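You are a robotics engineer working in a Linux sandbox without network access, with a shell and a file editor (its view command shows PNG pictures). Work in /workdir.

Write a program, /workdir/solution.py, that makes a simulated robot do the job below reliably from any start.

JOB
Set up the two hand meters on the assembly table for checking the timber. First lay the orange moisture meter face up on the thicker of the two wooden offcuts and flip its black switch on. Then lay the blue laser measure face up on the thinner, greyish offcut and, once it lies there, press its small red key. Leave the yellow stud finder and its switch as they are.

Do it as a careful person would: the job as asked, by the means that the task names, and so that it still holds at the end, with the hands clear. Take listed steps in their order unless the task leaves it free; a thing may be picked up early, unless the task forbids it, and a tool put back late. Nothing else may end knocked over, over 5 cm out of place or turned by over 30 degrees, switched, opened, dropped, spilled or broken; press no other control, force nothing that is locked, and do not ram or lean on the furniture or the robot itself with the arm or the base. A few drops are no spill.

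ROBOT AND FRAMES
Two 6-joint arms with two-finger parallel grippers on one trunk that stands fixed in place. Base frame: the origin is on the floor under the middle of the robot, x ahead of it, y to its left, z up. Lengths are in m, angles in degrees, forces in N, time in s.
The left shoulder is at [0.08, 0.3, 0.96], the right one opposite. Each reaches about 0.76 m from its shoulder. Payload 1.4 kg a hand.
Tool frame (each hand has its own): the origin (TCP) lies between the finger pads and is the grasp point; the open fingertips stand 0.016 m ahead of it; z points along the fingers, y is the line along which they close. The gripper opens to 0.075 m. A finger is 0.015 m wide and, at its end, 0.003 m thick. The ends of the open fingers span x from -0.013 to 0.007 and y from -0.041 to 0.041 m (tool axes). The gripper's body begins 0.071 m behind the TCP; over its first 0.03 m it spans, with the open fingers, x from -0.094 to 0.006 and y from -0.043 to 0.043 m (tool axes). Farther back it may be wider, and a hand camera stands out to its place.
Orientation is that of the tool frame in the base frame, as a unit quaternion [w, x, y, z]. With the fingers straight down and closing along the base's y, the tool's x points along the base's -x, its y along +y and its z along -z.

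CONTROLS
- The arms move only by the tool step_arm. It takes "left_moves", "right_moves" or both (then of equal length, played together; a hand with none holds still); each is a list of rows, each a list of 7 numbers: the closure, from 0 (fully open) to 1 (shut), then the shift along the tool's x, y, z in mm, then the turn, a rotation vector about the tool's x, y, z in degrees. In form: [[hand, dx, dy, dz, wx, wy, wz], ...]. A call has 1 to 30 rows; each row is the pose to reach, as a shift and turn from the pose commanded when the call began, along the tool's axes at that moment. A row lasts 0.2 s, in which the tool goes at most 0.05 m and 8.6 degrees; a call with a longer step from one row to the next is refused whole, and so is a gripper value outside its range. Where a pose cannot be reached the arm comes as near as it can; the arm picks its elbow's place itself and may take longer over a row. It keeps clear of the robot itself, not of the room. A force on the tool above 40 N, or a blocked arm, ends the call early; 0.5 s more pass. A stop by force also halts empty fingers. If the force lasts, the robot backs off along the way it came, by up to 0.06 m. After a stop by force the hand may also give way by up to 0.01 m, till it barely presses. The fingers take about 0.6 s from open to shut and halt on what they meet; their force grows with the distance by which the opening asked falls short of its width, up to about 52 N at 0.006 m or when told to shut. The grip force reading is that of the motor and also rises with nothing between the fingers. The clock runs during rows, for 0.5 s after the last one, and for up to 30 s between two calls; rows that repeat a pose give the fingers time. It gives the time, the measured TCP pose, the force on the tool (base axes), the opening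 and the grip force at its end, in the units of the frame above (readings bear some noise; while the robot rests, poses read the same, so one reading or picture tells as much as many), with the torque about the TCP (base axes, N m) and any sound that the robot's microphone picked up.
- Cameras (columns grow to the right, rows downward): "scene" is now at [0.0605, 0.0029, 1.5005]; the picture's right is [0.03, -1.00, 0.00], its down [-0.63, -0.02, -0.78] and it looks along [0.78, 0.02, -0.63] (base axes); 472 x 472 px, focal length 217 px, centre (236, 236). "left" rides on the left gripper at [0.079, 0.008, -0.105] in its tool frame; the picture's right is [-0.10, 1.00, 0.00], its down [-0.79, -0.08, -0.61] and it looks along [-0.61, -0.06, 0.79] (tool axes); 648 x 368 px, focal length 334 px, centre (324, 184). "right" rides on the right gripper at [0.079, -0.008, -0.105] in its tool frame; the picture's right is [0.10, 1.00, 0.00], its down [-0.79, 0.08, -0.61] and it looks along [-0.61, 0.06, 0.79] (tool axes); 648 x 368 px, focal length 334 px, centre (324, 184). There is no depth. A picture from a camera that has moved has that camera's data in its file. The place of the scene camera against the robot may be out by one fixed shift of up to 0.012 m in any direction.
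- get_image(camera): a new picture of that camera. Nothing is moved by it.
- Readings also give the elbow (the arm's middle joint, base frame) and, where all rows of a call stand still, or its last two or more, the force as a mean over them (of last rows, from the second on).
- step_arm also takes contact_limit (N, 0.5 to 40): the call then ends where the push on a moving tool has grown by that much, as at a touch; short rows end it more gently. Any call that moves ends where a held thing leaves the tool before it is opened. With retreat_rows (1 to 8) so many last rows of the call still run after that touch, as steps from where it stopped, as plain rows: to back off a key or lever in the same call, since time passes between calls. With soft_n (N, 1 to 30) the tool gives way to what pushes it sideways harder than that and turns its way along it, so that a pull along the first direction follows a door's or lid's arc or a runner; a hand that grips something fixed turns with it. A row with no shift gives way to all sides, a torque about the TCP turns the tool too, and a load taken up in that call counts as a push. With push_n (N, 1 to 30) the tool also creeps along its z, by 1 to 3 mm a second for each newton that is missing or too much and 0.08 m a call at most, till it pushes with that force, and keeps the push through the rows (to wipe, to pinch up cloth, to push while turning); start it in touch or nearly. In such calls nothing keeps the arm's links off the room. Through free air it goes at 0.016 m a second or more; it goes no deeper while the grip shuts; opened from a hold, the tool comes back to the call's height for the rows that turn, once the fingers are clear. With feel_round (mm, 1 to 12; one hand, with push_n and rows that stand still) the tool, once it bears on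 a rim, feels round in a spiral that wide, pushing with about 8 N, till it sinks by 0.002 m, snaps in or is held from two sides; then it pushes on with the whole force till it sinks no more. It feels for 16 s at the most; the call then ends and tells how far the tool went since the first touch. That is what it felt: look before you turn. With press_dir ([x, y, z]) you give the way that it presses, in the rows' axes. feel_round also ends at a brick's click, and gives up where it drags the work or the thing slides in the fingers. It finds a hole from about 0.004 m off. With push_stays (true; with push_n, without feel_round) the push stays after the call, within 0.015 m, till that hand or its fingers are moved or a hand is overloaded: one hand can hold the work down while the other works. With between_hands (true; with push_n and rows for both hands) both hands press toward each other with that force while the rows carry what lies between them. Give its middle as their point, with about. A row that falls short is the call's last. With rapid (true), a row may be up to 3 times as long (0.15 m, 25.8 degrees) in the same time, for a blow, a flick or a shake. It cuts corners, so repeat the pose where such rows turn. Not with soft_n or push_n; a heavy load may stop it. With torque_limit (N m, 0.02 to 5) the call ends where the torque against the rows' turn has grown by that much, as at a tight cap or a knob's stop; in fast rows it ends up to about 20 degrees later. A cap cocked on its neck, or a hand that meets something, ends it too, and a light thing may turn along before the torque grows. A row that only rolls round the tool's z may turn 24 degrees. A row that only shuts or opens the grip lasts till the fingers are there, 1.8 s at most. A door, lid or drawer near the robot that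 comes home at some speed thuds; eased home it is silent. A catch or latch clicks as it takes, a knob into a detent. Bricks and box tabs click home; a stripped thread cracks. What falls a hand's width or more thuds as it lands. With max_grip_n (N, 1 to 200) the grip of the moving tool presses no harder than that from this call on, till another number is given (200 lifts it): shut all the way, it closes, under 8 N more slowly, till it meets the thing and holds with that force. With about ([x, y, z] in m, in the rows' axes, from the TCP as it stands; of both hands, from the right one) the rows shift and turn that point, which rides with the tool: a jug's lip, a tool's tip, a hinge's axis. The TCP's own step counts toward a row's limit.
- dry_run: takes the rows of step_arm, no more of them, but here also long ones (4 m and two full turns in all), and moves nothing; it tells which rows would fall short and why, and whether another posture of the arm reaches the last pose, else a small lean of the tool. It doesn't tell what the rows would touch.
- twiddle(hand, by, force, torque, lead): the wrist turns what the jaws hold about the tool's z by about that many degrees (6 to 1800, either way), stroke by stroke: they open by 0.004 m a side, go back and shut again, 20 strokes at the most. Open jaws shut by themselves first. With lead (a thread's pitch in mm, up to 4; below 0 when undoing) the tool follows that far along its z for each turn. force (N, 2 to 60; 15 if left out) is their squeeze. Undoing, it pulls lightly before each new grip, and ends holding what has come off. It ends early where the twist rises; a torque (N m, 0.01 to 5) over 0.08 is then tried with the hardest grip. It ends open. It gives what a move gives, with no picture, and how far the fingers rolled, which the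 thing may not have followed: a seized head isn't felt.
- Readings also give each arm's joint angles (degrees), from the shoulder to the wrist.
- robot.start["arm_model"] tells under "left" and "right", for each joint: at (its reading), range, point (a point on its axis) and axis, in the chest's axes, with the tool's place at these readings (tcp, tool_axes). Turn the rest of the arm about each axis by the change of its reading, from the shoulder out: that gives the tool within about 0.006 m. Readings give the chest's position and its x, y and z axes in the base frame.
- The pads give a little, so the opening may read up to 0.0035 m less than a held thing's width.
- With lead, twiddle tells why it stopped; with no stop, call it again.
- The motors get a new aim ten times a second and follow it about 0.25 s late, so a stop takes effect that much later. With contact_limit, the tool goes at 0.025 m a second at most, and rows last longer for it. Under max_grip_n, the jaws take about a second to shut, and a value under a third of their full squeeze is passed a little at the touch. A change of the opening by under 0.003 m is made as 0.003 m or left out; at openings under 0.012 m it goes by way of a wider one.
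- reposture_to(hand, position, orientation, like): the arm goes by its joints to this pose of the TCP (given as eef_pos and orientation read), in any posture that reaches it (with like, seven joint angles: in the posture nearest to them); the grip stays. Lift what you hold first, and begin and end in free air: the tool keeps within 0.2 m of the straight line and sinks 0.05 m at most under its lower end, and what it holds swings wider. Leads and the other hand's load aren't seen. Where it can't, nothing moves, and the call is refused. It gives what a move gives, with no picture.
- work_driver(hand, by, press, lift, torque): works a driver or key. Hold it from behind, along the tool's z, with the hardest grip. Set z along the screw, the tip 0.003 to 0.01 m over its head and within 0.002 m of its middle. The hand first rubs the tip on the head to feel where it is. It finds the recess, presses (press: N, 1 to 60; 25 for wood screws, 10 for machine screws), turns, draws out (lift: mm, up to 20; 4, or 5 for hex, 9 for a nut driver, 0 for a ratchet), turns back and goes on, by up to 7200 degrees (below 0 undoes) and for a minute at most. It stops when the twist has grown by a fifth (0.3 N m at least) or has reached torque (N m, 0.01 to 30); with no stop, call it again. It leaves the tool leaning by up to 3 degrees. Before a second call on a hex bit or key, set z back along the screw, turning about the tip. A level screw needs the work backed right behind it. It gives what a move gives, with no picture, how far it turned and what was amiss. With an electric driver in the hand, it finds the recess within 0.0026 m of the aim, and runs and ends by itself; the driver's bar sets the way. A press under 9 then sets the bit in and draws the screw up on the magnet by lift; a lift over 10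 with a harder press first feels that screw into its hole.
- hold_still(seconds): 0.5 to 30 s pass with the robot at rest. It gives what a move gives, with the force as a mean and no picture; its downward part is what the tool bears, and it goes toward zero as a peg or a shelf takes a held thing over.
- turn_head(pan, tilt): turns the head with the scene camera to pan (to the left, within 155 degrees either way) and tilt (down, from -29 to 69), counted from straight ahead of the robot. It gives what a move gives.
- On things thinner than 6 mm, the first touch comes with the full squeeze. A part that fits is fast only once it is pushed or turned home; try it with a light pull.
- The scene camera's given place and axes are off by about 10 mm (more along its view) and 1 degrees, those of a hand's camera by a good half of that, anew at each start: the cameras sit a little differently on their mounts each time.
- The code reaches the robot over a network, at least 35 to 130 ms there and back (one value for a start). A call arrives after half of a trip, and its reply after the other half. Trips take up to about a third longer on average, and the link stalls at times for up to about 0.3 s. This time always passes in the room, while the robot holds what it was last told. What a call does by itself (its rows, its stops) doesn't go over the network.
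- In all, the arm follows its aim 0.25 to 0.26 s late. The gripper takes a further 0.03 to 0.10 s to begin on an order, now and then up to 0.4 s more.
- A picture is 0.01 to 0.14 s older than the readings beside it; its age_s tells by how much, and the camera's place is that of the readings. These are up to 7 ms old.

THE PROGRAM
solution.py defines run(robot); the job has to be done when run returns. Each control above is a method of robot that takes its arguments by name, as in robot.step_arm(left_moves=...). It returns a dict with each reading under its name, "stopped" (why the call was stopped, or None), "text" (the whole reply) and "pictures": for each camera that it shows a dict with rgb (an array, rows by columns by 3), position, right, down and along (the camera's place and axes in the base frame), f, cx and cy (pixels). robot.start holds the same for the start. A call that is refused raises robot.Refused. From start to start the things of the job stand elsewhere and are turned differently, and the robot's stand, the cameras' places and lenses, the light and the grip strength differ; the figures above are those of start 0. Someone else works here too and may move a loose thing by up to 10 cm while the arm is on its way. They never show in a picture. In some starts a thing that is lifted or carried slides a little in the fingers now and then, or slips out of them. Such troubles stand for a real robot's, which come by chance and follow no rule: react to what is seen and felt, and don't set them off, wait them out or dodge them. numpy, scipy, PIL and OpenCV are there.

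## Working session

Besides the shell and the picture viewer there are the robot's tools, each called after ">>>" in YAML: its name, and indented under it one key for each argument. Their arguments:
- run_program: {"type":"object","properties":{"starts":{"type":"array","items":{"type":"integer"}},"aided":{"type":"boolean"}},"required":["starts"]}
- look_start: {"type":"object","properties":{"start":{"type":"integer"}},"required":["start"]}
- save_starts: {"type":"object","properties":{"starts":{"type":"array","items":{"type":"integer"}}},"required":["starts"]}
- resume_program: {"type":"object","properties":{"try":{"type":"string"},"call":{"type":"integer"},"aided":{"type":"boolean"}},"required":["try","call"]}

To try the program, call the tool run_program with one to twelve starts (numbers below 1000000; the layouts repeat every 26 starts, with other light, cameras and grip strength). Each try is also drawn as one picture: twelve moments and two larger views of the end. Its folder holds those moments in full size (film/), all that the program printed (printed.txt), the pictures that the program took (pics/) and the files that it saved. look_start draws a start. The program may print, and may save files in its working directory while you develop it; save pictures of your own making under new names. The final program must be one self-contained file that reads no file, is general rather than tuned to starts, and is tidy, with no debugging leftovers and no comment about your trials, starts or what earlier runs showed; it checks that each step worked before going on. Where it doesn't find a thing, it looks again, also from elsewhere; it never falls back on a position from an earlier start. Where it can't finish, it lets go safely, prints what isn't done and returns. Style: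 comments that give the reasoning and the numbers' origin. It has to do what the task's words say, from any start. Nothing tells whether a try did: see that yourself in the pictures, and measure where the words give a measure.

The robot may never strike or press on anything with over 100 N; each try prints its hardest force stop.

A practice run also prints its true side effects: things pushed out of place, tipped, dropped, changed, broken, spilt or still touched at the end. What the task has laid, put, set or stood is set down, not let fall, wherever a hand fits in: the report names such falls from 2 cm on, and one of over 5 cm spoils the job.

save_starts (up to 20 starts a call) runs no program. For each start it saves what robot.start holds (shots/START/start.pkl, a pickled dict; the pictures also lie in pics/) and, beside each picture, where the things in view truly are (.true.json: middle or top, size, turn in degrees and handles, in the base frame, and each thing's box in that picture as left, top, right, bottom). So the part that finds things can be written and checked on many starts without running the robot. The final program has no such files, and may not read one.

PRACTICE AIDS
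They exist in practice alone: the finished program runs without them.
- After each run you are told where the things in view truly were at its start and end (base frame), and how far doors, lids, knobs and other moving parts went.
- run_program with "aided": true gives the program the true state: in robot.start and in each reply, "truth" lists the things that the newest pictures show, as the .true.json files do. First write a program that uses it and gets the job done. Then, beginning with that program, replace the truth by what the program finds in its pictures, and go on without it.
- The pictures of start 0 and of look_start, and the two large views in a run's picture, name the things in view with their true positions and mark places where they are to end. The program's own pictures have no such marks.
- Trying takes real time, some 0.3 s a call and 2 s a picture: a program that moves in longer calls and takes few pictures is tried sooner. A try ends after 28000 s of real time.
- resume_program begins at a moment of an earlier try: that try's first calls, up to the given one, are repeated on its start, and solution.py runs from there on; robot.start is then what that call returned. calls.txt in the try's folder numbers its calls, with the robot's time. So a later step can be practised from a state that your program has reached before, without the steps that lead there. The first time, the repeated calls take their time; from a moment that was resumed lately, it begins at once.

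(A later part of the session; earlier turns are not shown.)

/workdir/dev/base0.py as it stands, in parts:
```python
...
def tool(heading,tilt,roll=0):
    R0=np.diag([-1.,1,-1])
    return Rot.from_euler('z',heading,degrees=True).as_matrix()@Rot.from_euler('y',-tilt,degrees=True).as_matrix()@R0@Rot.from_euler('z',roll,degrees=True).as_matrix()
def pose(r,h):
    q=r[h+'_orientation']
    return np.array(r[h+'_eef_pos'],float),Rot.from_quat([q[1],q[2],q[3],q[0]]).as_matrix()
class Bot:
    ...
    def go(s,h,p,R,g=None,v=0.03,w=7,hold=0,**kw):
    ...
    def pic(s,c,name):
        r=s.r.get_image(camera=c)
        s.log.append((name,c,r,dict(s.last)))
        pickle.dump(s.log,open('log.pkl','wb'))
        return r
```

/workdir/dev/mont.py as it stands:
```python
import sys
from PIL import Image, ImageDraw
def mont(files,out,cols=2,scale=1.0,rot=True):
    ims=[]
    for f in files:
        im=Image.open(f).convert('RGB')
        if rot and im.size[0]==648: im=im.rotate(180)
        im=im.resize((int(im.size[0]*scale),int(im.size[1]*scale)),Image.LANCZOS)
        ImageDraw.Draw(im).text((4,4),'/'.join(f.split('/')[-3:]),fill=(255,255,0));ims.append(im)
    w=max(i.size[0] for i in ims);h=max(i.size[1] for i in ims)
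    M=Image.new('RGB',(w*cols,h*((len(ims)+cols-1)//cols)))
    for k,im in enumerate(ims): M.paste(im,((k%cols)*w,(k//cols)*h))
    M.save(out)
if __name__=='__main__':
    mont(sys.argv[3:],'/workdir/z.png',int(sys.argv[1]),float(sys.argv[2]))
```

View /workdir/z.png

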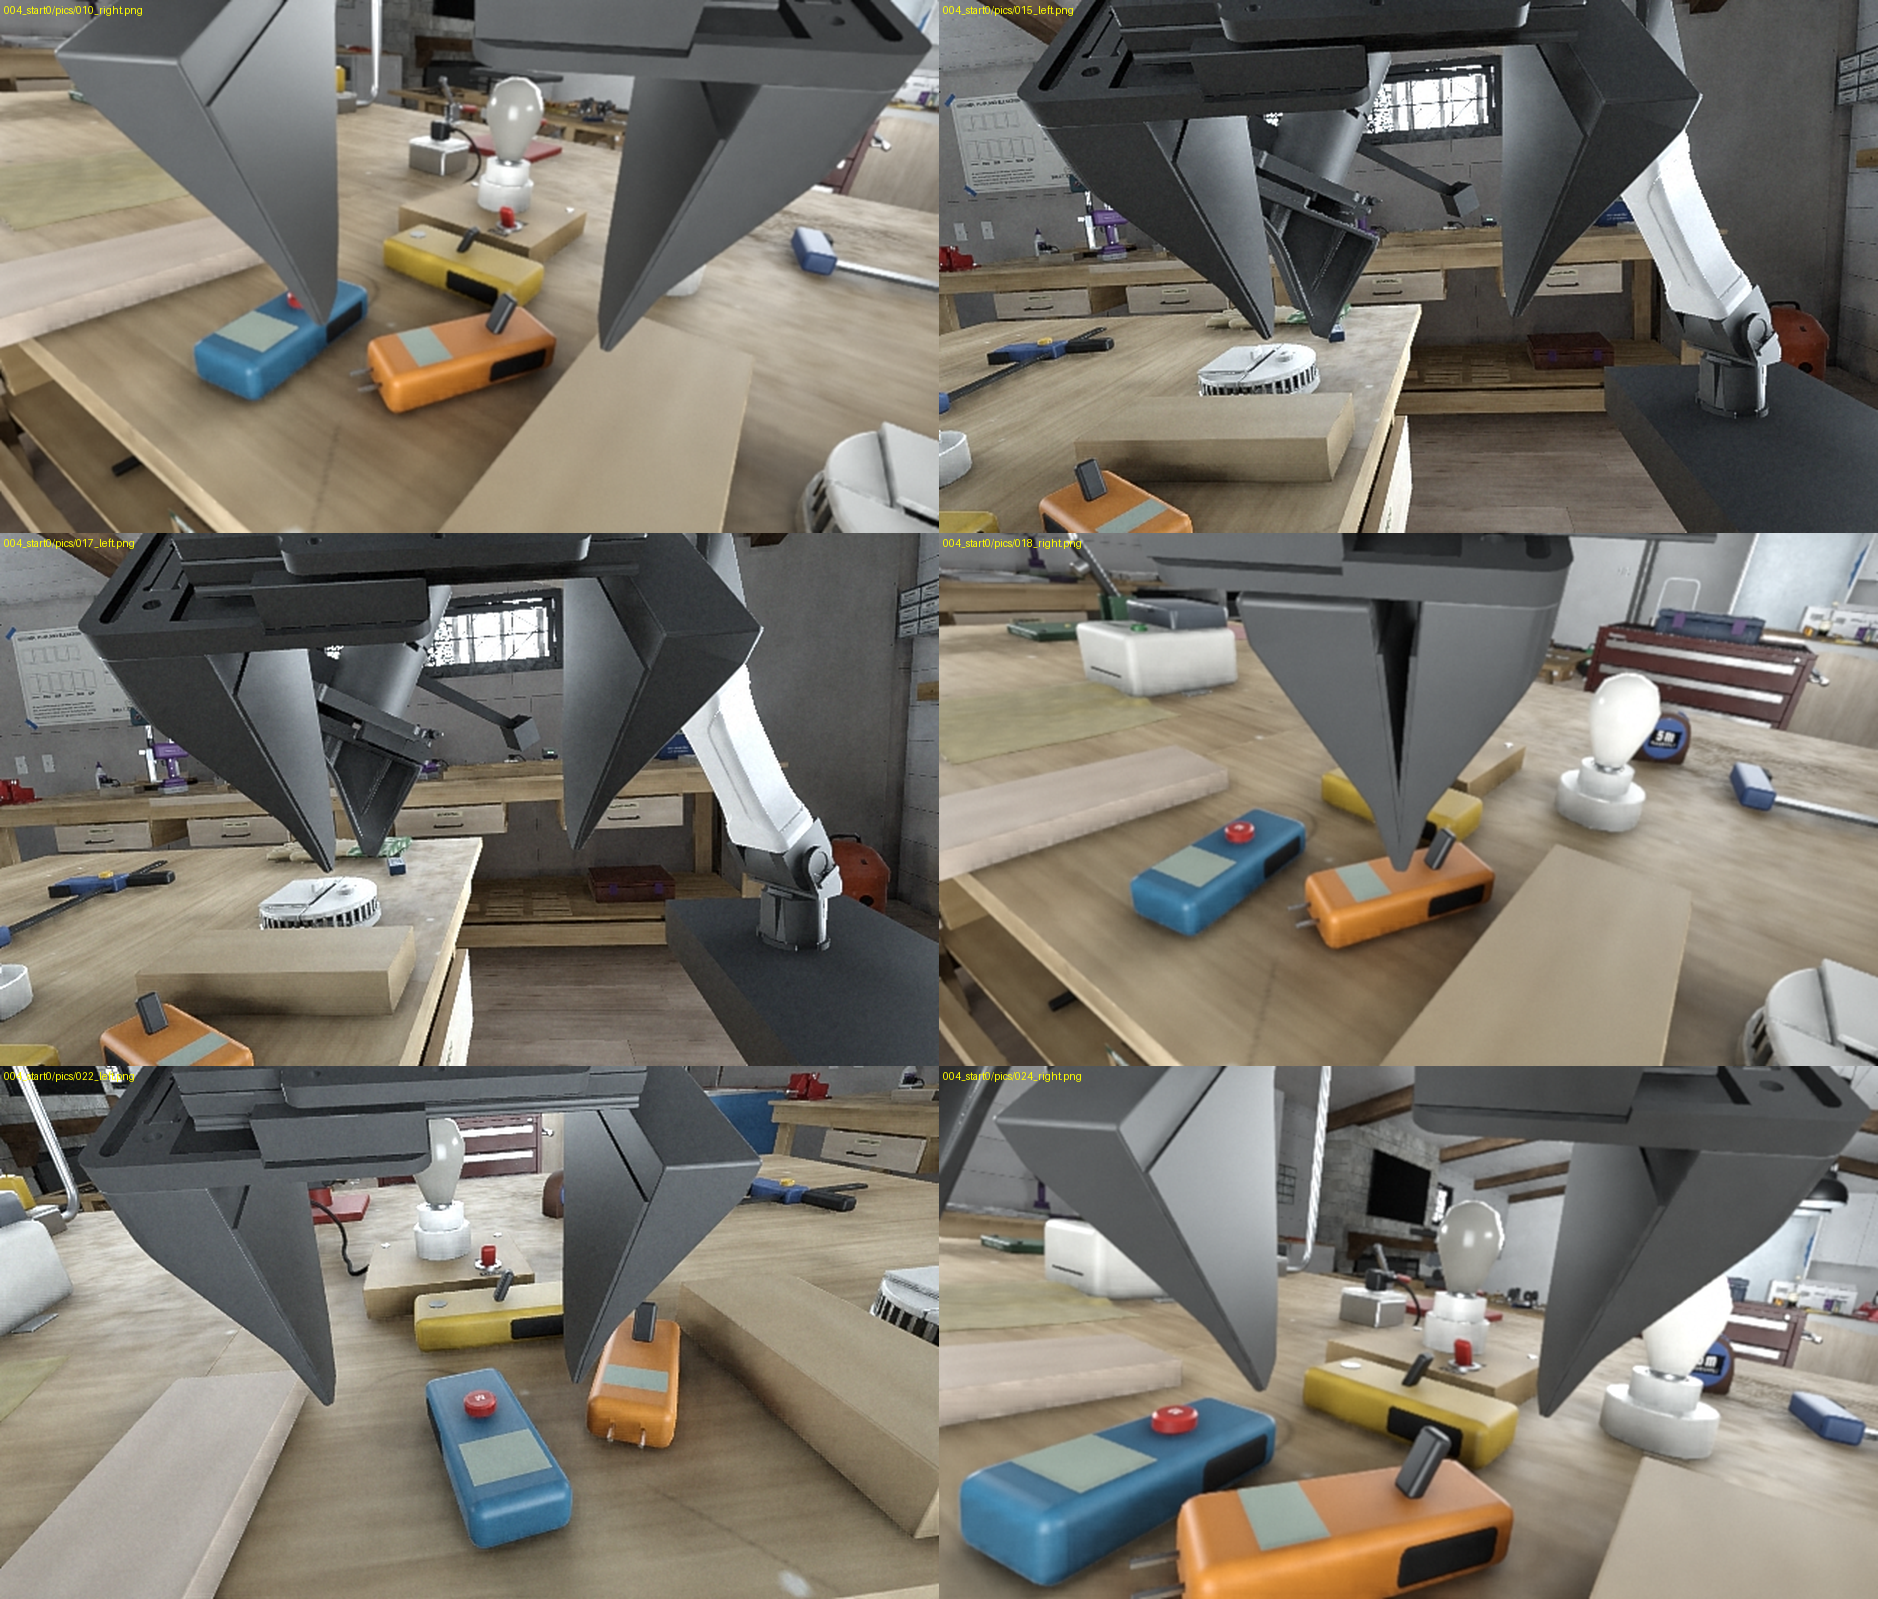

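View /workdir/z2.png

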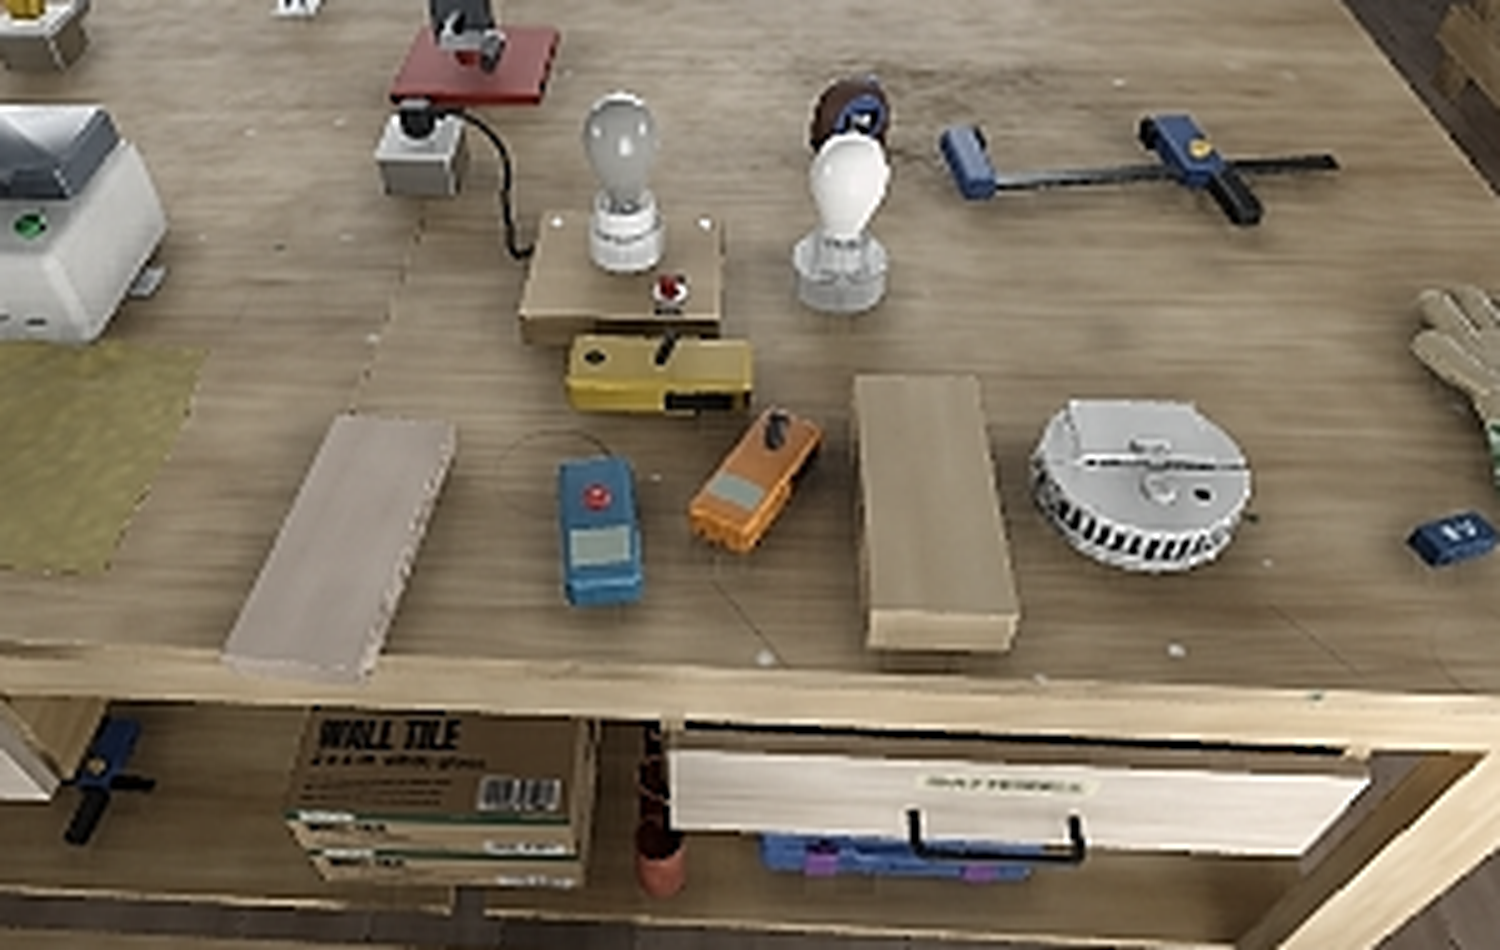

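```bash
cd /workdir; cat >> dev/base0.py <<'E'
    def truth(s,show=True):
        r=s.r.get_image(camera='scene')
        t={x['name']:x for x in r['truth']} if isinstance(r['truth'],list) else {x['name']:x for x in r['truth']['things']}
        s.T=getattr(s,'T',{});s.T.update(t);return s.T
    def see(s,c,name):
        r=s.pic(c,name)
        t={x['name']:x for x in r['truth']} if isinstance(r['truth'],list) else {x['name']:x for x in r['truth']['things']}
        s.T=getattr(s,'T',{});s.T.update(t)
        for n in t:
            if 'moisture' in n or 'laser' in n: print('   ',name,n,{k:v for k,v in t[n].items() if k in('centre','yaw','tilt','now','handles')})
        return s.T
    def fine(s,h,p,R,n=1,**kw):
        p=np.array(p,float)
        r=s.go(h,p,R,**kw)
        for i in range(n):
            m,Rm=pose(r,h);r=s.go(h,s.cmd[h][0]+(p-m),R)
        return r
    def park(s):
        for h,sg in (('left',1),('right',-1)):
            s.go(h,[0.33,0.3*sg,1.0],tool(0,0),v=0.045)
            s.go(h,[0.24,0.47*sg,1.0],tool(45*sg,0),v=0.045,w=8)
        s.r.turn_head(pan=3,tilt=48)
def u2(a): return np.array([np.cos(np.radians(a)),np.sin(np.radians(a)),0])
Z=np.array([0,0,1.])
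E
cat dev/base0.py > solution.py; cat >> solution.py <<'E'
def run(robot):
    b=Bot(robot);b.park();h='right'
    T=b.see('scene','clear')
    b.go(h,[0.38,-0.25,1.05],tool(0,20))
    tilt=42
    for k,(back,up) in enumerate([(0.08,0.1),(0.03,0.06)]):
        m=T['moisture meter'];hd=(m['yaw']+180)%180-90;c=np.array(m['centre'])
        b.go(h,c-back*u2(hd)+up*Z,tool(hd,tilt-10+10*k));T=b.see(h,'hover')
    m=T['moisture meter'];hd=(m['yaw']+180)%180-90;c=np.array(m['centre']);c[2]=0.922
    b.fine(h,c,tool(hd,tilt),v=0.015);b.see(h,'around')
    r=b.go(h,*b.cmd[h],g=1);print(r['text'])
    b.see(h,'gripped')
    b.go(h,c+0.06*Z,tool(hd,tilt),v=0.02);b.see(h,'lifted')
    print(robot.hold_still(seconds=1)['right_ft_force'])
    o=T['stud offcut'];ho=(o['yaw']+90)%180-90;d=np.array(o['centre']);d[2]=0.922+0.038
    b.go(h,d+0.022*Z,tool(ho,tilt),v=0.02);b.see(h,'over')
    for k in range(8):
        b.go(h,d+(0.012-0.004*k)*Z,tool(ho,tilt),hold=2)
    b.see(h,'down')
    b.go(h,d,tool(ho,tilt))
    b.go(h,d,tool(ho,tilt),g=0);b.see(h,'open')
    b.go(h,d+0.07*Z-0.04*u2(ho),tool(ho,tilt));b.see(h,'up')
    b.go(h,*b.cmd[h],g=1);T=b.see(h,'shut')
    s=T['moisture meter switch'];m=T['moisture meter'];a=u2(m['yaw']+90)
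    R=tool(ho,tilt);tip=0.016*R[:,2];k=np.array(s['handles'][0])
    print('dir',a)
    b.fine(h,k-0.02*a+0.03*Z-tip,R)
    b.fine(h,k-0.02*a-tip,R);b.see(h,'before')
    p=b.cmd[h][0].copy()
    for i in range(1,9):
        r=b.go(h,p+0.005*i*a,R,v=0.003);T=b.see(h,'push%d'%i);print([l for l in r['text'].split('\n') if 'sound' in l or 'hear' in l])
        if T['moisture meter switch']['now']>40:break
    b.go(h,p+0.05*Z-0.03*a,R);b.see(h,'after');b.see('scene','end')
E
```

```text
(no output)
```

>>> run_program:
  starts: [9]
  aided: true

```text
start 9: the program ran to its end; ended at 56 s after 61 calls; force stops 0; side effects: damp meter is still touched; picture: runs/005_start9/film.png
truly, at the start (base frame, m): moisture meter middle [0.578, -0.063, 0.914], turned -81.0 degrees; stud offcut middle [0.639, -0.192, 0.919], turned -3.0 degrees; laser measure middle [0.594, 0.036, 0.914], turned 90.0 degrees; floor plank offcut middle [0.687, 0.179, 0.91], turned 155.0 degrees; stud finder middle [0.763, -0.049, 0.915], turned -14.0 degrees; smoke detector middle [0.66, -0.357, 0.918], turned -90.0 degrees; dust cloth middle [0.674, 0.399, 0.902], its own corners [[0.544, 0.516, 0.901], [0.555, 0.277, 0.902], [0.797, 0.287, 0.901], [0.785, 0.522, 0.901]], 100% lying open; smoke detector battery cover middle [0.684, -0.357, 0.939], turned to -0.0 degrees (shut 0.0, open 110.0); dry cell middle [0.639, -0.172, 0.681], turned -90.0 degrees; batteries drawer middle [0.704, -0.35, 0.7], slid to 0.0 (shut 0.0, open 0.34); magnetic catch middle [0.622, 0.544, 0.68], turned -96.0 degrees; wood dowel middle [0.63, 0.616, 0.68], turned -92.0 degrees
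truly, at the end (base frame, m): moisture meter middle [0.608, -0.202, 0.972], turned -88.0 degrees; stud offcut middle [0.641, -0.223, 0.919], turned 8.0 degrees; moisture meter switch middle [0.577, -0.203, 0.998], turned to -0.0 degrees (shut 0.0, open 50.0); laser measure middle [0.594, 0.036, 0.914], turned 90.0 degrees; floor plank offcut middle [0.687, 0.179, 0.91], turned 155.0 degrees; stud finder middle [0.763, -0.049, 0.915], turned -14.0 degrees; smoke detector test button middle [0.628, -0.357, 0.94], slid to -0.0 (shut 0.0, open 0.004); smoke detector middle [0.66, -0.357, 0.918], turned -90.0 degrees; smoke detector battery cover middle [0.684, -0.357, 0.939], turned to -0.0 degrees (shut 0.0, open 110.0); stud finder switch middle [0.762, -0.054, 0.941], turned to -0.0 degrees (shut 0.0, open 50.0); new bulb middle [0.9, -0.23, 0.983], turned -90.0 degrees; spare lamp holder middle [0.9, -0.23, 0.925], turned -90.0 degrees; batteries drawer middle [0.704, -0.35, 0.7], slid to 0.0 (shut 0.0, open 0.34); blackened bulb middle [0.9, -0.05, 1.013], turned -90.0 degrees
truly, parts that move: smoke detector battery cover turns from 0 (shut) to 110 (open) degrees: -0 at the start, -0 to -0 on the way, -0 at the end; batteries drawer slides from 0 (shut) to 340 (open) mm: 0 at the start, 0 to 0 on the way, 0 at the end; smoke detector test button slides from 0 (shut) to 4 (open) mm: -0 at the start, -0 to -0 on the way, -0 at the end; moisture meter switch turns from 0 (shut) to 50 (open) degrees: -0 at the start, -0 to -0 on the way, -0 at the end; laser measure m button slides from 0 (shut) to 4 (open) mm: -0 at the start, -0 to -0 on the way, -0 at the end; stud finder switch turns from 0 (shut) to 50 (open) degrees: -0 at the start, -0 to -0 on the way, -0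 at the end; bulb test board switch turns from 0 (shut) to 50 (open) degrees: -0 at the start, -0 to -0 on the way, -0 at the end
198, 0.984]], 'now': -0.0}
    push4 laser measure {'centre': [0.594, 0.036, 0.914], 'yaw': 90.0, 'tilt': 0}
[]
right cmd [ 0.6097 -0.1917  1.0101] err mm [ -1.5377  -4.5356 -28.4806] deg [-0.3  -1.68 -0.17] F [-7.4, -1.6, -0.7] gap 0.0472 None []
    push5 moisture meter {'centre': [0.668, -0.195, 0.952], 'yaw': -88.0, 'tilt': 0}
    push5 moisture meter switch {'centre': [0.636, -0.196, 0.977], 'handles': [[0.633, -0.196, 0.984]], 'now': -0.0}
    push5 laser measure {'centre': [0.594, 0.036, 0.914], 'yaw': 90.0, 'tilt': 0}
[]
right cmd [ 0.6147 -0.1914  1.0101] err mm [ -2.4309  -3.9973 -28.2806] deg [-0.19 -1.68 -0.13] F [-7.6, -0.9, -1.1] gap 0.0472 None []
    push6 moisture meter {'centre': [0.673, -0.194, 0.952], 'yaw': -88.0, 'tilt': 0}
    push6 moisture meter switch {'centre': [0.64, -0.195, 0.977], 'handles': [[0.637, -0.195, 0.984]], 'now': -0.0}
    push6 laser measure {'centre': [0.594, 0.036, 0.914], 'yaw': 90.0, 'tilt': 0}
[]
right cmd [ 0.6197 -0.1911  1.0101] err mm [ -1.424   -2.4589 -28.2806] deg [-0.19 -1.68 -0.13] F [-11.5, -3.4, -2.5] gap 0.0472 None []
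    push7 moisture meter {'centre': [0.679, -0.192, 0.952], 'yaw': -88.0, 'tilt': 0}
    push7 moisture meter switch {'centre': [0.647, -0.194, 0.977], 'handles': [[0.643, -0.194, 0.984]], 'now': -0.0}
    push7 laser measure {'centre': [0.594, 0.036, 0.914], 'yaw': 90.0, 'tilt': 0}
[]
right cmd [ 0.6247 -0.1909  1.0101] err mm [ -1.3172  -2.2206 -28.1806] deg [-0.19 -1.58 -0.13] F [-9.1, -1.6, -1.2] gap 0.0472 None []
    push8 moisture meter {'centre': [0.683, -0.191, 0.952], 'yaw': -88.0, 'tilt': 0}
    push8 moisture meter switch {'centre': [0.651, -0.192, 0.977], 'handles': [[0.648, -0.193, 0.984]], 'now': -0.0}
    push8 laser measure {'centre': [0.594, 0.036, 0.914], 'yaw': 90.0, 'tilt': 0}
[]
right cmd [ 0.5548 -0.1945  1.0601] err mm [ -5.1131  -4.8571 -53.7806] deg [-0.67  2.72  0.13] F [10.4, 3.2, 2.8] gap 0.0472 None []
    after moisture meter {'centre': [0.608, -0.202, 0.972], 'yaw': -88.0, 'tilt': 2}
    after moisture meter switch {'centre': [0.577, -0.203, 0.998], 'handles': [[0.574, -0.203, 1.005]], 'now': -0.0}
    after laser measure {'centre': [0.594, 0.036, 0.914], 'yaw': 90.0, 'tilt': 0}
    end moisture meter {'centre': [0.608, -0.202, 0.972], 'yaw': -88.0, 'tilt': 2}
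    end moisture meter switch {'centre': [0.577, -0.203, 0.998], 'handles': [[0.574, -0.203, 1.005]], 'now': -0.0}
    end laser measure {'centre': [0.594, 0.036, 0.914], 'yaw': 90.0, 'tilt': 0}
```

```bash
cd /workdir; grep -v "laser measure" runs/005_start9/printed.txt | cut -c1-200 | head -120; ls runs/005_start9/pics/*.png
```

```text
left cmd [0.33 0.3  1.  ] err mm [-0.9  0.  -6.5] deg [-0.34  0.8  -0.23] F [3.1, 1.6, -0.6] gap 0.075 None []
left cmd [0.24 0.47 1.  ] err mm [-1.1 -2.3 -0.1] deg [ 0.21  0.09 -0.08] F [-2.6, -2.4, -2.6] gap 0.075 None []
right cmd [ 0.33 -0.3   1.  ] err mm [-2.3 -2.1 -2.7] deg [-0.11  0.69 -0.11] F [2.3, -1.5, -0.8] gap 0.075 None []
right cmd [ 0.24 -0.47  1.  ] err mm [-1.1  0.3 -0.2] deg [-0.26 -0.02  0.33] F [0.0, 2.0, -0.7] gap 0.075 None []
    clear moisture meter {'centre': [0.578, -0.063, 0.914], 'yaw': -81.0, 'tilt': 0}
right cmd [ 0.38 -0.25  1.05] err mm [-2.5  0.4 -0.3] deg [ 0.29  0.19 -0.3 ] F [-4.9, -1.9, -4.7] gap 0.075 None []
right cmd [ 0.499  -0.0755  1.014 ] err mm [-0.4849 -1.9852  3.2   ] deg [ 0.28 -0.01  0.03] F [-0.3, 0.1, 0.0] gap 0.075 None []
    hover moisture meter {'centre': [0.578, -0.063, 0.914], 'yaw': -81.0, 'tilt': 0}
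    hover moisture meter switch {'centre': [0.546, -0.068, 0.939], 'handles': [[0.543, -0.068, 0.946]], 'now': -0.0}
right cmd [ 0.5484 -0.0677  0.974 ] err mm [-1.8693  3.893   9.3   ] deg [ 0.9  -0.51  0.3 ] F [-3.6, 0.0, 1.7] gap 0.075 None []
    hover moisture meter {'centre': [0.637, -0.051, 0.914], 'yaw': -81.0, 'tilt': 0}
    hover moisture meter switch {'centre': [0.606, -0.056, 0.939], 'handles': [[0.602, -0.057, 0.946]], 'now': -0.0}
right cmd [ 0.637 -0.051  0.922] err mm [ 4.4  5.6 25.6] deg [ 1.63 -3.08 -0.11] F [-10.0, -4.7, 1.2] gap 0.075 None []
right cmd [ 0.6326 -0.0566  0.8964] err mm [-2.4  5.5 24.8] deg [ 0.78 -0.92  0.37] F [6.8, 3.2, 8.7] gap 0.0749 None []
    around moisture meter {'centre': [0.637, -0.051, 0.914], 'yaw': -81.0, 'tilt': 0}
    around moisture meter switch {'centre': [0.606, -0.056, 0.939], 'handles': [[0.602, -0.057, 0.946]], 'now': -0.0}
right cmd [ 0.6326 -0.0566  0.8964] err mm [ 2.1 12.3 27.1] deg [ 2.35 -2.55  0.8 ] F [2.5, 3.1, 5.4] gap 0.0485 None []
t: 18.6
left_eef_pos: [0.2391, 0.4683, 1.0]
left_orientation: [0.001, -0.382, 0.924, 0.003]
left_ft_force: [-1.7, -2.1, -0.9]
left_mean force: [-2.08, -1.86, -1.41]
left_ft_torque: [0.07, 0.0, -0.02]
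left_finger_gap: 0.075
left_gripper_force: 0.0
left_joint angles: [-43.3, 3.8, 0.0, 96.1, 80.0, 90.3, 1.6]
left_elbow: [0.087, 0.326, 1.223]
right_eef_pos: [0.6347, -0.0443, 0.9235]
right_orientation: [0.379, -0.073, 0.921, 0.048]
right_ft_force: [2.5, 3.1, 5.4]
right_mean force: [3.35, 3.26, 6.04]
right_ft_torque: [0.0, 0.23, 0.03]
right_finger_gap: 0.0485
right_gripper_force: 58.7
right_joint angles: [25.7, 57.1, 0.0, 41.7, 37.1, 99.8, 12.6]
right_elbow: [0.278, -0.1951, 1.1031]
right joints allow a turn about the tool's z of: [100.0, -130.0]
chest position: [-0.0001, -0.0, 0.9598]
chest axes: [[1.0, 0.0, 0.0001], [0.0, 1.0, 0.0], [-0.0001, 0.0, 1.0]]
head pan, tilt: [3.1, 48.0]
    gripped moisture meter {'centre': [0.637, -0.043, 0.914], 'yaw': -78.0, 'tilt': 0}
    gripped moisture meter switch {'centre': [0.606, -0.05, 0.939], 'handles': [[0.602, -0.05, 0.946]], 'now': -0.0}
right cmd [ 0.637 -0.051  0.982] err mm [ -4.4   3.8 -28.1] deg [ 1.5  -1.33  0.5 ] F [-8.6, -3.6, -1.5] gap 0.0485 None []
    lifted moisture meter {'centre': [0.624, -0.052, 0.919], 'yaw': -78.0, 'tilt': 5}
    lifted moisture meter switch {'centre': [0.594, -0.057, 0.946], 'handles': [[0.592, -0.058, 0.954]], 'now': -0.0}
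[-7.4, -3.2, -1.2]
right cmd [ 0.639 -0.192  0.982] err mm [ -2.9   0.9 -45.2] deg [1.05 0.86 0.32] F [3.2, 1.6, 0.3] gap 0.0477 None []
    over moisture meter {'centre': [0.653, -0.186, 0.958], 'yaw': -89.0, 'tilt': 5}
    over moisture meter switch {'centre': [0.619, -0.186, 0.98], 'handles': [[0.615, -0.186, 0.987]], 'now': -0.0}
right cmd [ 0.639 -0.192  0.972] err mm [ 12.5   2.7 -10.6] deg [ 1.84 -5.59  0.07] F [7.0, 1.1, 7.1] gap 0.0476 None []
right cmd [ 0.639 -0.192  0.968] err mm [12.4  3.5 -6.8] deg [ 2.   -6.1   0.26] F [6.8, 2.7, 6.5] gap 0.0476 None []
right cmd [ 0.639 -0.192  0.964] err mm [12.6  3.2 -3.5] deg [ 1.93 -6.1   0.11] F [5.2, 2.0, 7.8] gap 0.0476 None []
right cmd [ 0.639 -0.192  0.96 ] err mm [12.6  3.2  0.3] deg [ 1.96 -6.36  0.01] F [3.5, 1.1, 8.1] gap 0.0476 None []
right cmd [ 0.639 -0.192  0.956] err mm [12.8  3.   4. ] deg [ 2.06 -6.62  0.05] F [4.2, 1.8, 10.2] gap 0.0476 None []
right cmd [ 0.639 -0.192  0.952] err mm [13.   3.3  7.5] deg [ 2.06 -6.87  0.05] F [2.6, 0.7, 9.4] gap 0.0476 None []
right cmd [ 0.639 -0.192  0.948] err mm [15.4  3.2 11.5] deg [ 2.14 -7.75  0.09] F [3.8, 1.2, 11.0] gap 0.0476 None []
right cmd [ 0.639 -0.192  0.944] err mm [16.6  2.9 15.1] deg [ 2.13 -8.26  0.09] F [3.3, 0.9, 10.2] gap 0.0476 None []
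    down moisture meter {'centre': [0.659, -0.188, 0.953], 'yaw': -91.0, 'tilt': 3}
    down moisture meter switch {'centre': [0.626, -0.186, 0.977], 'handles': [[0.623, -0.185, 0.984]], 'now': -0.0}
right cmd [ 0.639 -0.192  0.96 ] err mm [15.4  2.7  0.4] deg [ 2.04 -7.75  0.05] F [-11.7, -3.1, 1.3] gap 0.0476 None []
right cmd [ 0.639 -0.192  0.96 ] err mm [12.8  0.2 -5.4] deg [ 1.03 -6.34 -0.11] F [-5.8, -0.3, 2.5] gap 0.0746 None []
    open moisture meter {'centre': [0.658, -0.189, 0.952], 'yaw': -91.0, 'tilt': 0}
    open moisture meter switch {'centre': [0.626, -0.188, 0.977], 'handles': [[0.623, -0.188, 0.984]], 'now': -0.0}
right cmd [ 0.5991 -0.1899  1.03  ] err mm [ -0.0548  -4.4934 -46.2   ] deg [-0.19  0.17 -0.02] F [5.5, 0.7, 0.0] gap 0.0746 None []
    up moisture meter {'centre': [0.658, -0.189, 0.952], 'yaw': -91.0, 'tilt': 0}
    up moisture meter switch {'centre': [0.626, -0.188, 0.977], 'handles': [[0.623, -0.188, 0.984]], 'now': -0.0}
right cmd [ 0.5991 -0.1899  1.03  ] err mm [ -0.2548  -3.3934 -46.6   ] deg [0.03 0.16 0.06] F [2.7, 0.6, 0.8] gap 0.0473 None []
    shut moisture meter {'centre': [0.659, -0.193, 0.952], 'yaw': -87.0, 'tilt': 0}
    shut moisture meter switch {'centre': [0.627, -0.195, 0.977], 'handles': [[0.623, -0.195, 0.984]], 'now': -0.0}
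dir [0.9986 0.0523 0.    ]
right cmd [ 0.5923 -0.1955  1.0259] err mm [ -0.336   -1.9136 -42.5903] deg [ 0.21 -0.1  -0.11] F [7.8, 2.5, 4.3] gap 0.0473 None []
right cmd [ 0.5927 -0.1936  1.0685] err mm [ -8.672   -4.6272 -48.6806] deg [-0.19  1.76  0.09] F [-7.0, -1.4, -4.2] gap 0.0473 None []
right cmd [ 0.5923 -0.1955  0.9959] err mm [  7.564   -2.5136 -14.1903] deg [ 0.19 -4.06 -0.33] F [0.4, 0.0, 5.0] gap 0.0473 None []
right cmd [ 0.5848 -0.193   1.0101] err mm [ 12.228   -3.3272 -27.2806] deg [ 0.22 -3.95 -0.07] F [8.2, 2.2, 3.9] gap 0.0473 None []
    before moisture meter {'centre': [0.659, -0.198, 0.952], 'yaw': -88.0, 'tilt': 1}
    before moisture meter switch {'centre': [0.627, -0.199, 0.977], 'handles': [[0.623, -0.199, 0.984]], 'now': -0.0}
right cmd [ 0.5898 -0.1927  1.0101] err mm [  4.4349  -4.1889 -28.2806] deg [ 0.02 -3.07 -0.15] F [-5.0, -1.5, -1.8] gap 0.0473 None []
    push1 moisture meter {'centre': [0.656, -0.198, 0.952], 'yaw': -88.0, 'tilt': 1}
    push1 moisture meter switch {'centre': [0.624, -0.2, 0.977], 'handles': [[0.62, -0.2, 0.984]], 'now': -0.0}
[]
right cmd [ 0.5948 -0.1924  1.0101] err mm [ -0.0583  -4.8505 -28.5806] deg [-0.21 -2.19 -0.13] F [-6.6, -1.2, -1.3] gap 0.0473 None []
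    push2 moisture meter {'centre': [0.656, -0.198, 0.952], 'yaw': -88.0, 'tilt': 0}
    push2 moisture meter switch {'centre': [0.624, -0.2, 0.977], 'handles': [[0.62, -0.2, 0.984]], 'now': -0.0}
[]
right cmd [ 0.5998 -0.1922  1.0101] err mm [ -1.8514  -4.8122 -28.4806] deg [-0.3  -1.68 -0.17] F [-6.7, -1.7, -0.7] gap 0.0473 None []
    push3 moisture meter {'centre': [0.658, -0.198, 0.952], 'yaw': -88.0, 'tilt': 0}
    push3 moisture meter switch {'centre': [0.626, -0.199, 0.977], 'handles': [[0.623, -0.199, 0.984]], 'now': -0.0}
[]
right cmd [ 0.6047 -0.1919  1.0101] err mm [ -2.1446  -4.8739 -28.3806] deg [-0.3  -1.68 -0.17] F [-6.8, -2.1, -1.3] gap 0.0472 None []
    push4 moisture meter {'centre': [0.663, -0.196, 0.952], 'yaw': -88.0, 'tilt': 0}
    push4 moisture meter switch {'centre': [0.631, -0.198, 0.977], 'handles': [[0.628, -0.198, 0.984]], 'now': -0.0}
[]
right cmd [ 0.6097 -0.1917  1.0101] err mm [ -1.5377  -4.5356 -28.4806] deg [-0.3  -1.68 -0.17] F [-7.4, -1.6, -0.7] gap 0.0472 None []
    push5 moisture meter {'centre': [0.668, -0.195, 0.952], 'yaw': -88.0, 'tilt': 0}
    push5 moisture meter switch {'centre': [0.636, -0.196, 0.977], 'handles': [[0.633, -0.196, 0.984]], 'now': -0.0}
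[]
right cmd [ 0.6147 -0.1914  1.0101] err mm [ -2.4309  -3.9973 -28.2806] deg [-0.19 -1.68 -0.13] F [-7.6, -0.9, -1.1] gap 0.0472 None []
    push6 moisture meter {'centre': [0.673, -0.194, 0.952], 'yaw': -88.0, 'tilt': 0}
    push6 moisture meter switch {'centre': [0.64, -0.195, 0.977], 'handles': [[0.637, -0.195, 0.984]], 'now': -0.0}
[]
right cmd [ 0.6197 -0.1911  1.0101] err mm [ -1.424   -2.4589 -28.2806] deg [-0.19 -1.68 -0.13] F [-11.5, -3.4, -2.5] gap 0.0472 None []
    push7 moisture meter {'centre': [0.679, -0.192, 0.952], 'yaw': -88.0, 'tilt': 0}
    push7 moisture meter switch {'centre': [0.647, -0.194, 0.977], 'handles': [[0.643, -0.194, 0.984]], 'now': -0.0}
[]
right cmd [ 0.6247 -0.1909  1.0101] err mm [ -1.3172  -2.2206 -28.1806] deg [-0.19 -1.58 -0.13] F [-9.1, -1.6, -1.2] gap 0.0472 None []
    push8 moisture meter {'centre': [0.683, -0.191, 0.952], 'yaw': -88.0, 'tilt': 0}
    push8 moisture meter switch {'centre': [0.651, -0.192, 0.977], 'handles': [[0.648, -0.193, 0.984]], 'now': -0.0}
[]
right cmd [ 0.5548 -0.1945  1.0601] err mm [ -5.1131  -4.8571 -53.7806] deg [-0.67  2.72  0.13] F [10.4, 3.2, 2.8] gap 0.0472 None []
    after moisture meter {'centre': [0.608, -0.202, 0.972], 'yaw': -88.0, 'tilt': 2}
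    after moisture meter switch {'centre': [0.577, -0.203, 0.998], 'handles': [[0.574, -0.203, 1.005]], 'now': -0.0}
    end moisture meter {'centre': [0.608, -0.202, 0.972], 'yaw': -88.0, 'tilt': 2}
    end moisture meter switch {'centre': [0.577, -0.203, 0.998], 'handles': [[0.574, -0.203, 1.005]], 'now': -0.0}
runs/005_start9/pics/000_left.png
runs/005_start9/pics/000_right.png
runs/005_start9/pics/000_scene.png
runs/005_start9/pics/007_scene.png
runs/005_start9/pics/010_right.png
runs/005_start9/pics/013_right.png
runs/005_start9/pics/016_right.png
runs/005_start9/pics/018_right.png
runs/005_start9/pics/021_right.png
runs/005_start9/pics/025_right.png
runs/005_start9/pics/036_right.png
runs/005_start9/pics/039_right.png
runs/005_start9/pics/041_right.png
runs/005_start9/pics/044_right.png
runs/005_start9/pics/049_right.png
runs/005_start9/pics/052_right.png
runs/005_start9/pics/054_right.png
runs/005_start9/pics/056_right.png
runs/005_start9/pics/058_right.png
runs/005_start9/pics/060_right.png
runs/005_start9/pics/063_right.png
runs/005_start9/pics/065_right.png
runs/005_start9/pics/067_right.png
runs/005_start9/pics/070_right.png
runs/005_start9/pics/071_scene.png
```

```bash
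cd /workdir; P=runs/005_start9/pics; python3 dev/mont.py 3 0.95 $P/0{10,13,16,18,21,25,36,39,41,44,49,70}_right.png; cat runs/005_start9/calls.txt | head -45 | tr '\n' ';'; cat $P/021_right.json; echo; cat $P/025_right.json;
```

```text
1 1.2 s step_arm;2 3.0 s step_arm;3 4.3 s step_arm;4 6.2 s step_arm;5 7.3 s turn_head;6 7.5 s get_image;7 10.0 s step_arm;8 12.3 s step_arm;9 12.4 s get_image;10 13.7 s step_arm;11 13.8 s get_image;12 15.9 s step_arm;13 16.9 s step_arm;14 17.0 s get_image;15 18.6 s step_arm;16 18.7 s get_image;17 20.0 s step_arm;18 20.1 s get_image;19 21.8 s hold_still;20 24.1 s step_arm;21 24.2 s get_image;22 25.5 s step_arm;23 26.7 s step_arm;24 27.9 s step_arm;25 29.2 s step_arm;26 30.4 s step_arm;27 31.7 s step_arm;28 33.0 s step_arm;29 34.2 s step_arm;30 34.4 s get_image;31 35.2 s step_arm;32 36.3 s step_arm;33 36.4 s get_image;34 37.7 s step_arm;35 37.8 s get_image;36 39.6 s step_arm;37 39.8 s get_image;38 40.6 s step_arm;39 41.6 s step_arm;40 42.9 s step_arm;41 43.8 s step_arm;42 43.9 s get_image;43 45.0 s step_arm;44 45.1 s get_image;45 46.1 s step_arm;{"position": [0.5077, -0.0767, 0.978], "right": [-0.2312, 0.972, -0.0424], "down": [0.1214, 0.072, 0.99], "along": [0.9653, 0.2238, -0.1347], "f": 333.8, "cx": 324.0, "cy": 184.0, "age_s": 0.053}
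{"position": [0.5097, -0.1934, 0.9667], "right": [-0.0232, 0.9988, -0.0443], "down": [0.1779, 0.0477, 0.9829], "along": [0.9838, 0.0149, -0.1788], "f": 333.8, "cx": 324.0, "cy": 184.0, "age_s": 0.046}
```

View /workdir/z.png

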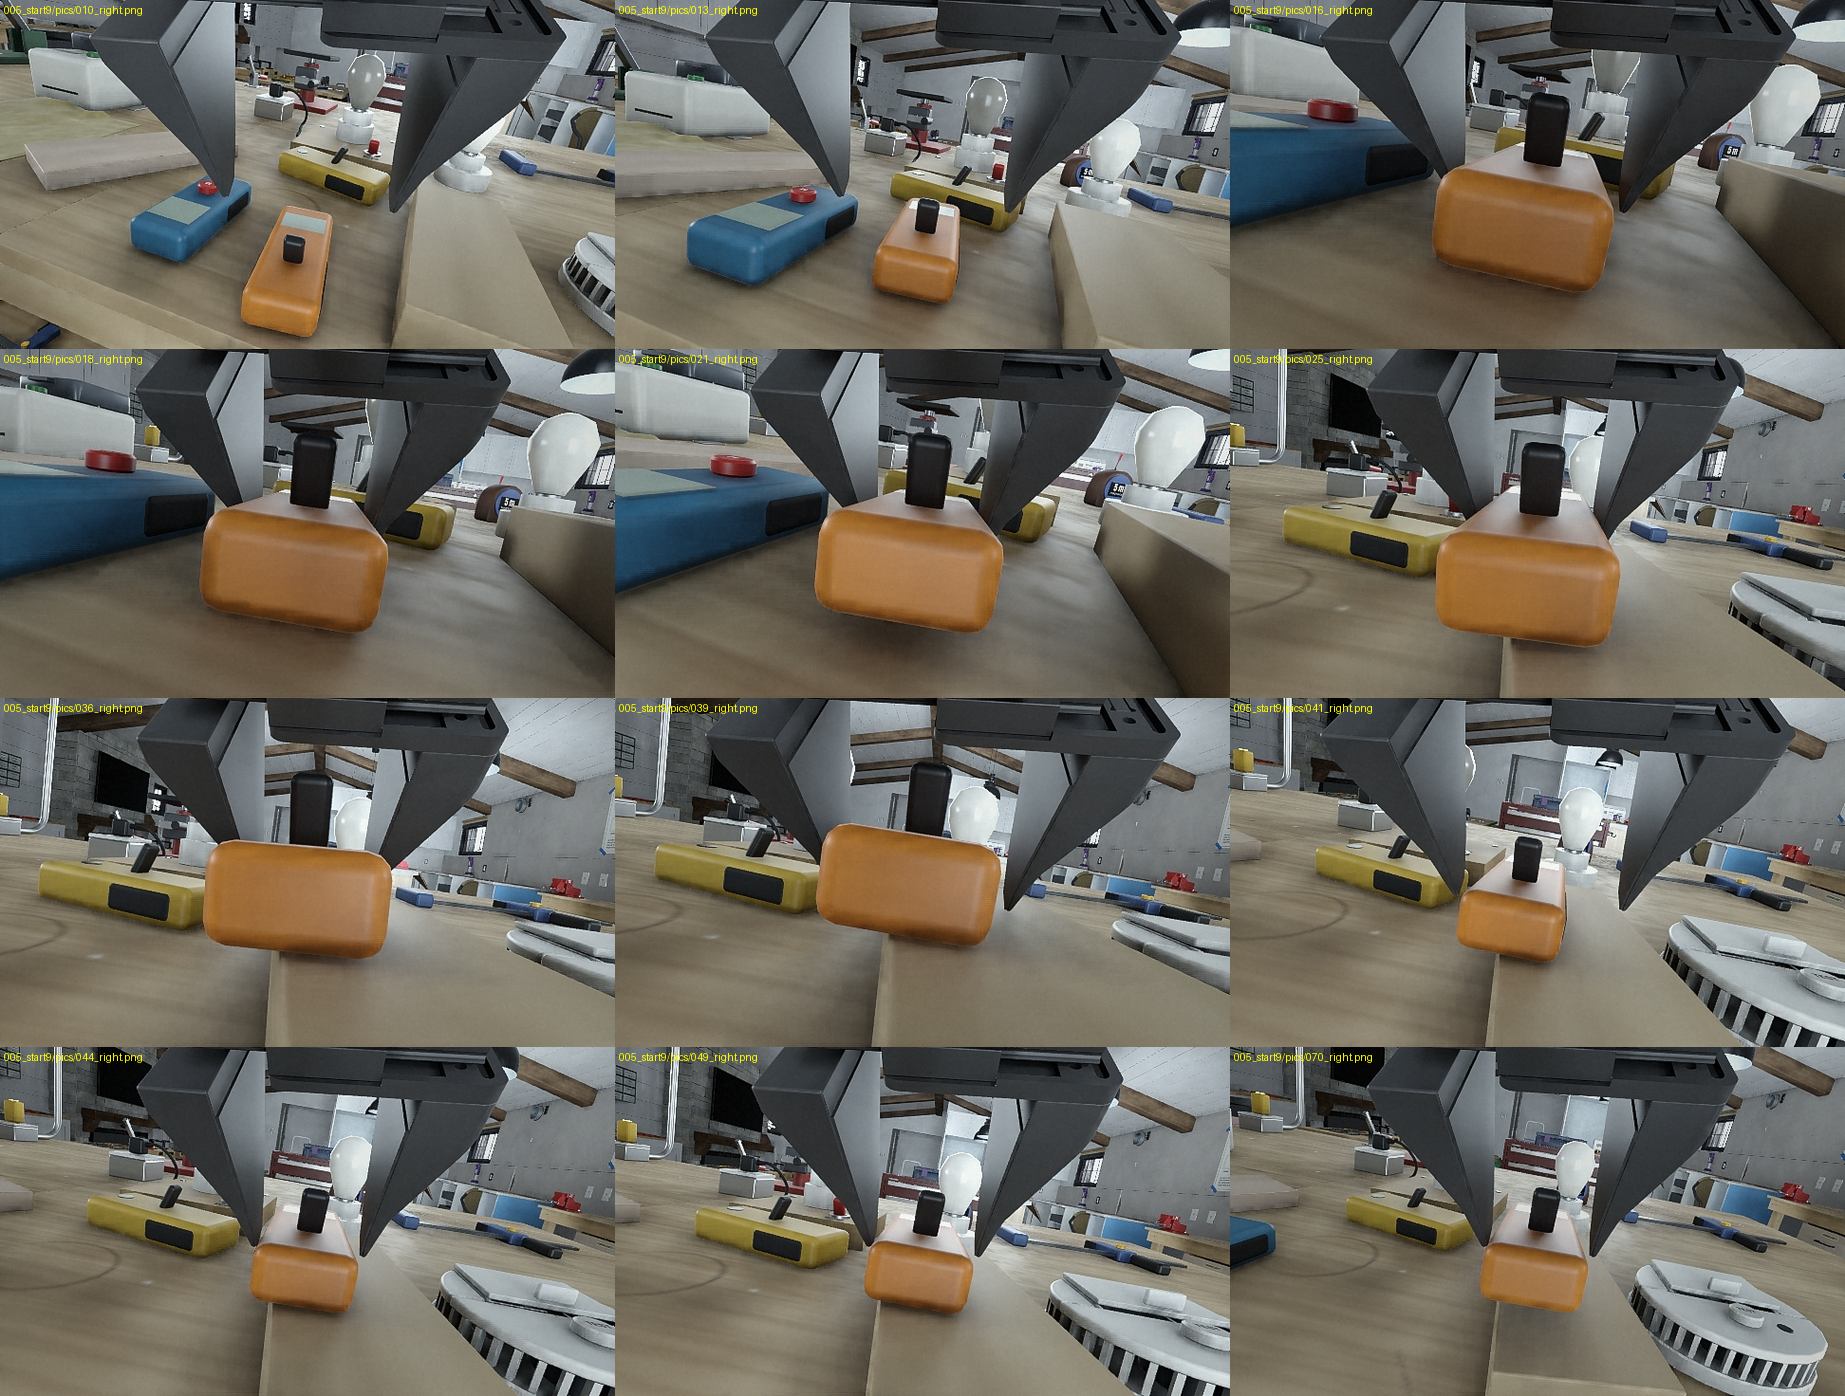

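```bash
cd /workdir; cat dev/base0.py > solution.py; cat >> solution.py <<'E'
def run(robot):
    b=Bot(robot);b.park();h='right'
    T=b.see('scene','clear')
    b.go(h,[0.38,-0.25,1.05],tool(0,20))
    R=tool(9,42);p=np.array([0.58,-0.06,1.04])
    def st(tag):
        r=robot.hold_still(seconds=2);m,Rm=pose(r,h);print('     hold',tag,(m-b.cmd[h][0])*1000,r[h+'_joint angles'],r[h+'_mean force'])
    b.go(h,p,R);st('a');b.pic(h,'z0')
    for dz in [-0.01,-0.02,-0.04,-0.06,-0.055,-0.05,-0.04,-0.02,0,0.02,0.0,-0.06,0.0]:
        r=b.go(h,p+dz*Z,R,v=0.02);print('     ',r[h+'_joint angles']);st(dz);b.pic(h,'z%g'%dz)
    for dy in [0.005,0.01,0.02,0.015,0.01,0.0,-0.02,0]:
        r=b.go(h,p+np.array([0,dy,0]),R,v=0.02)
    for dx in [0.005,0.01,0.02,0.015,0.01,0.0,-0.02,0]:
        r=b.go(h,p+np.array([dx,0,0]),R,v=0.02)
    b.go(h,p,R,g=1);b.go(h,p-0.03*Z,R);b.go(h,p,R);b.go(h,p,R,g=0);b.go(h,p-0.03*Z,R);b.go(h,p,R)
    print(robot.dry_run(right_moves=[[0,0,0,0,0,0,0],[0,0,0,30,0,0,0],[0,0,0,100,0,0,0]]))
E
```

```text
(no output)
```

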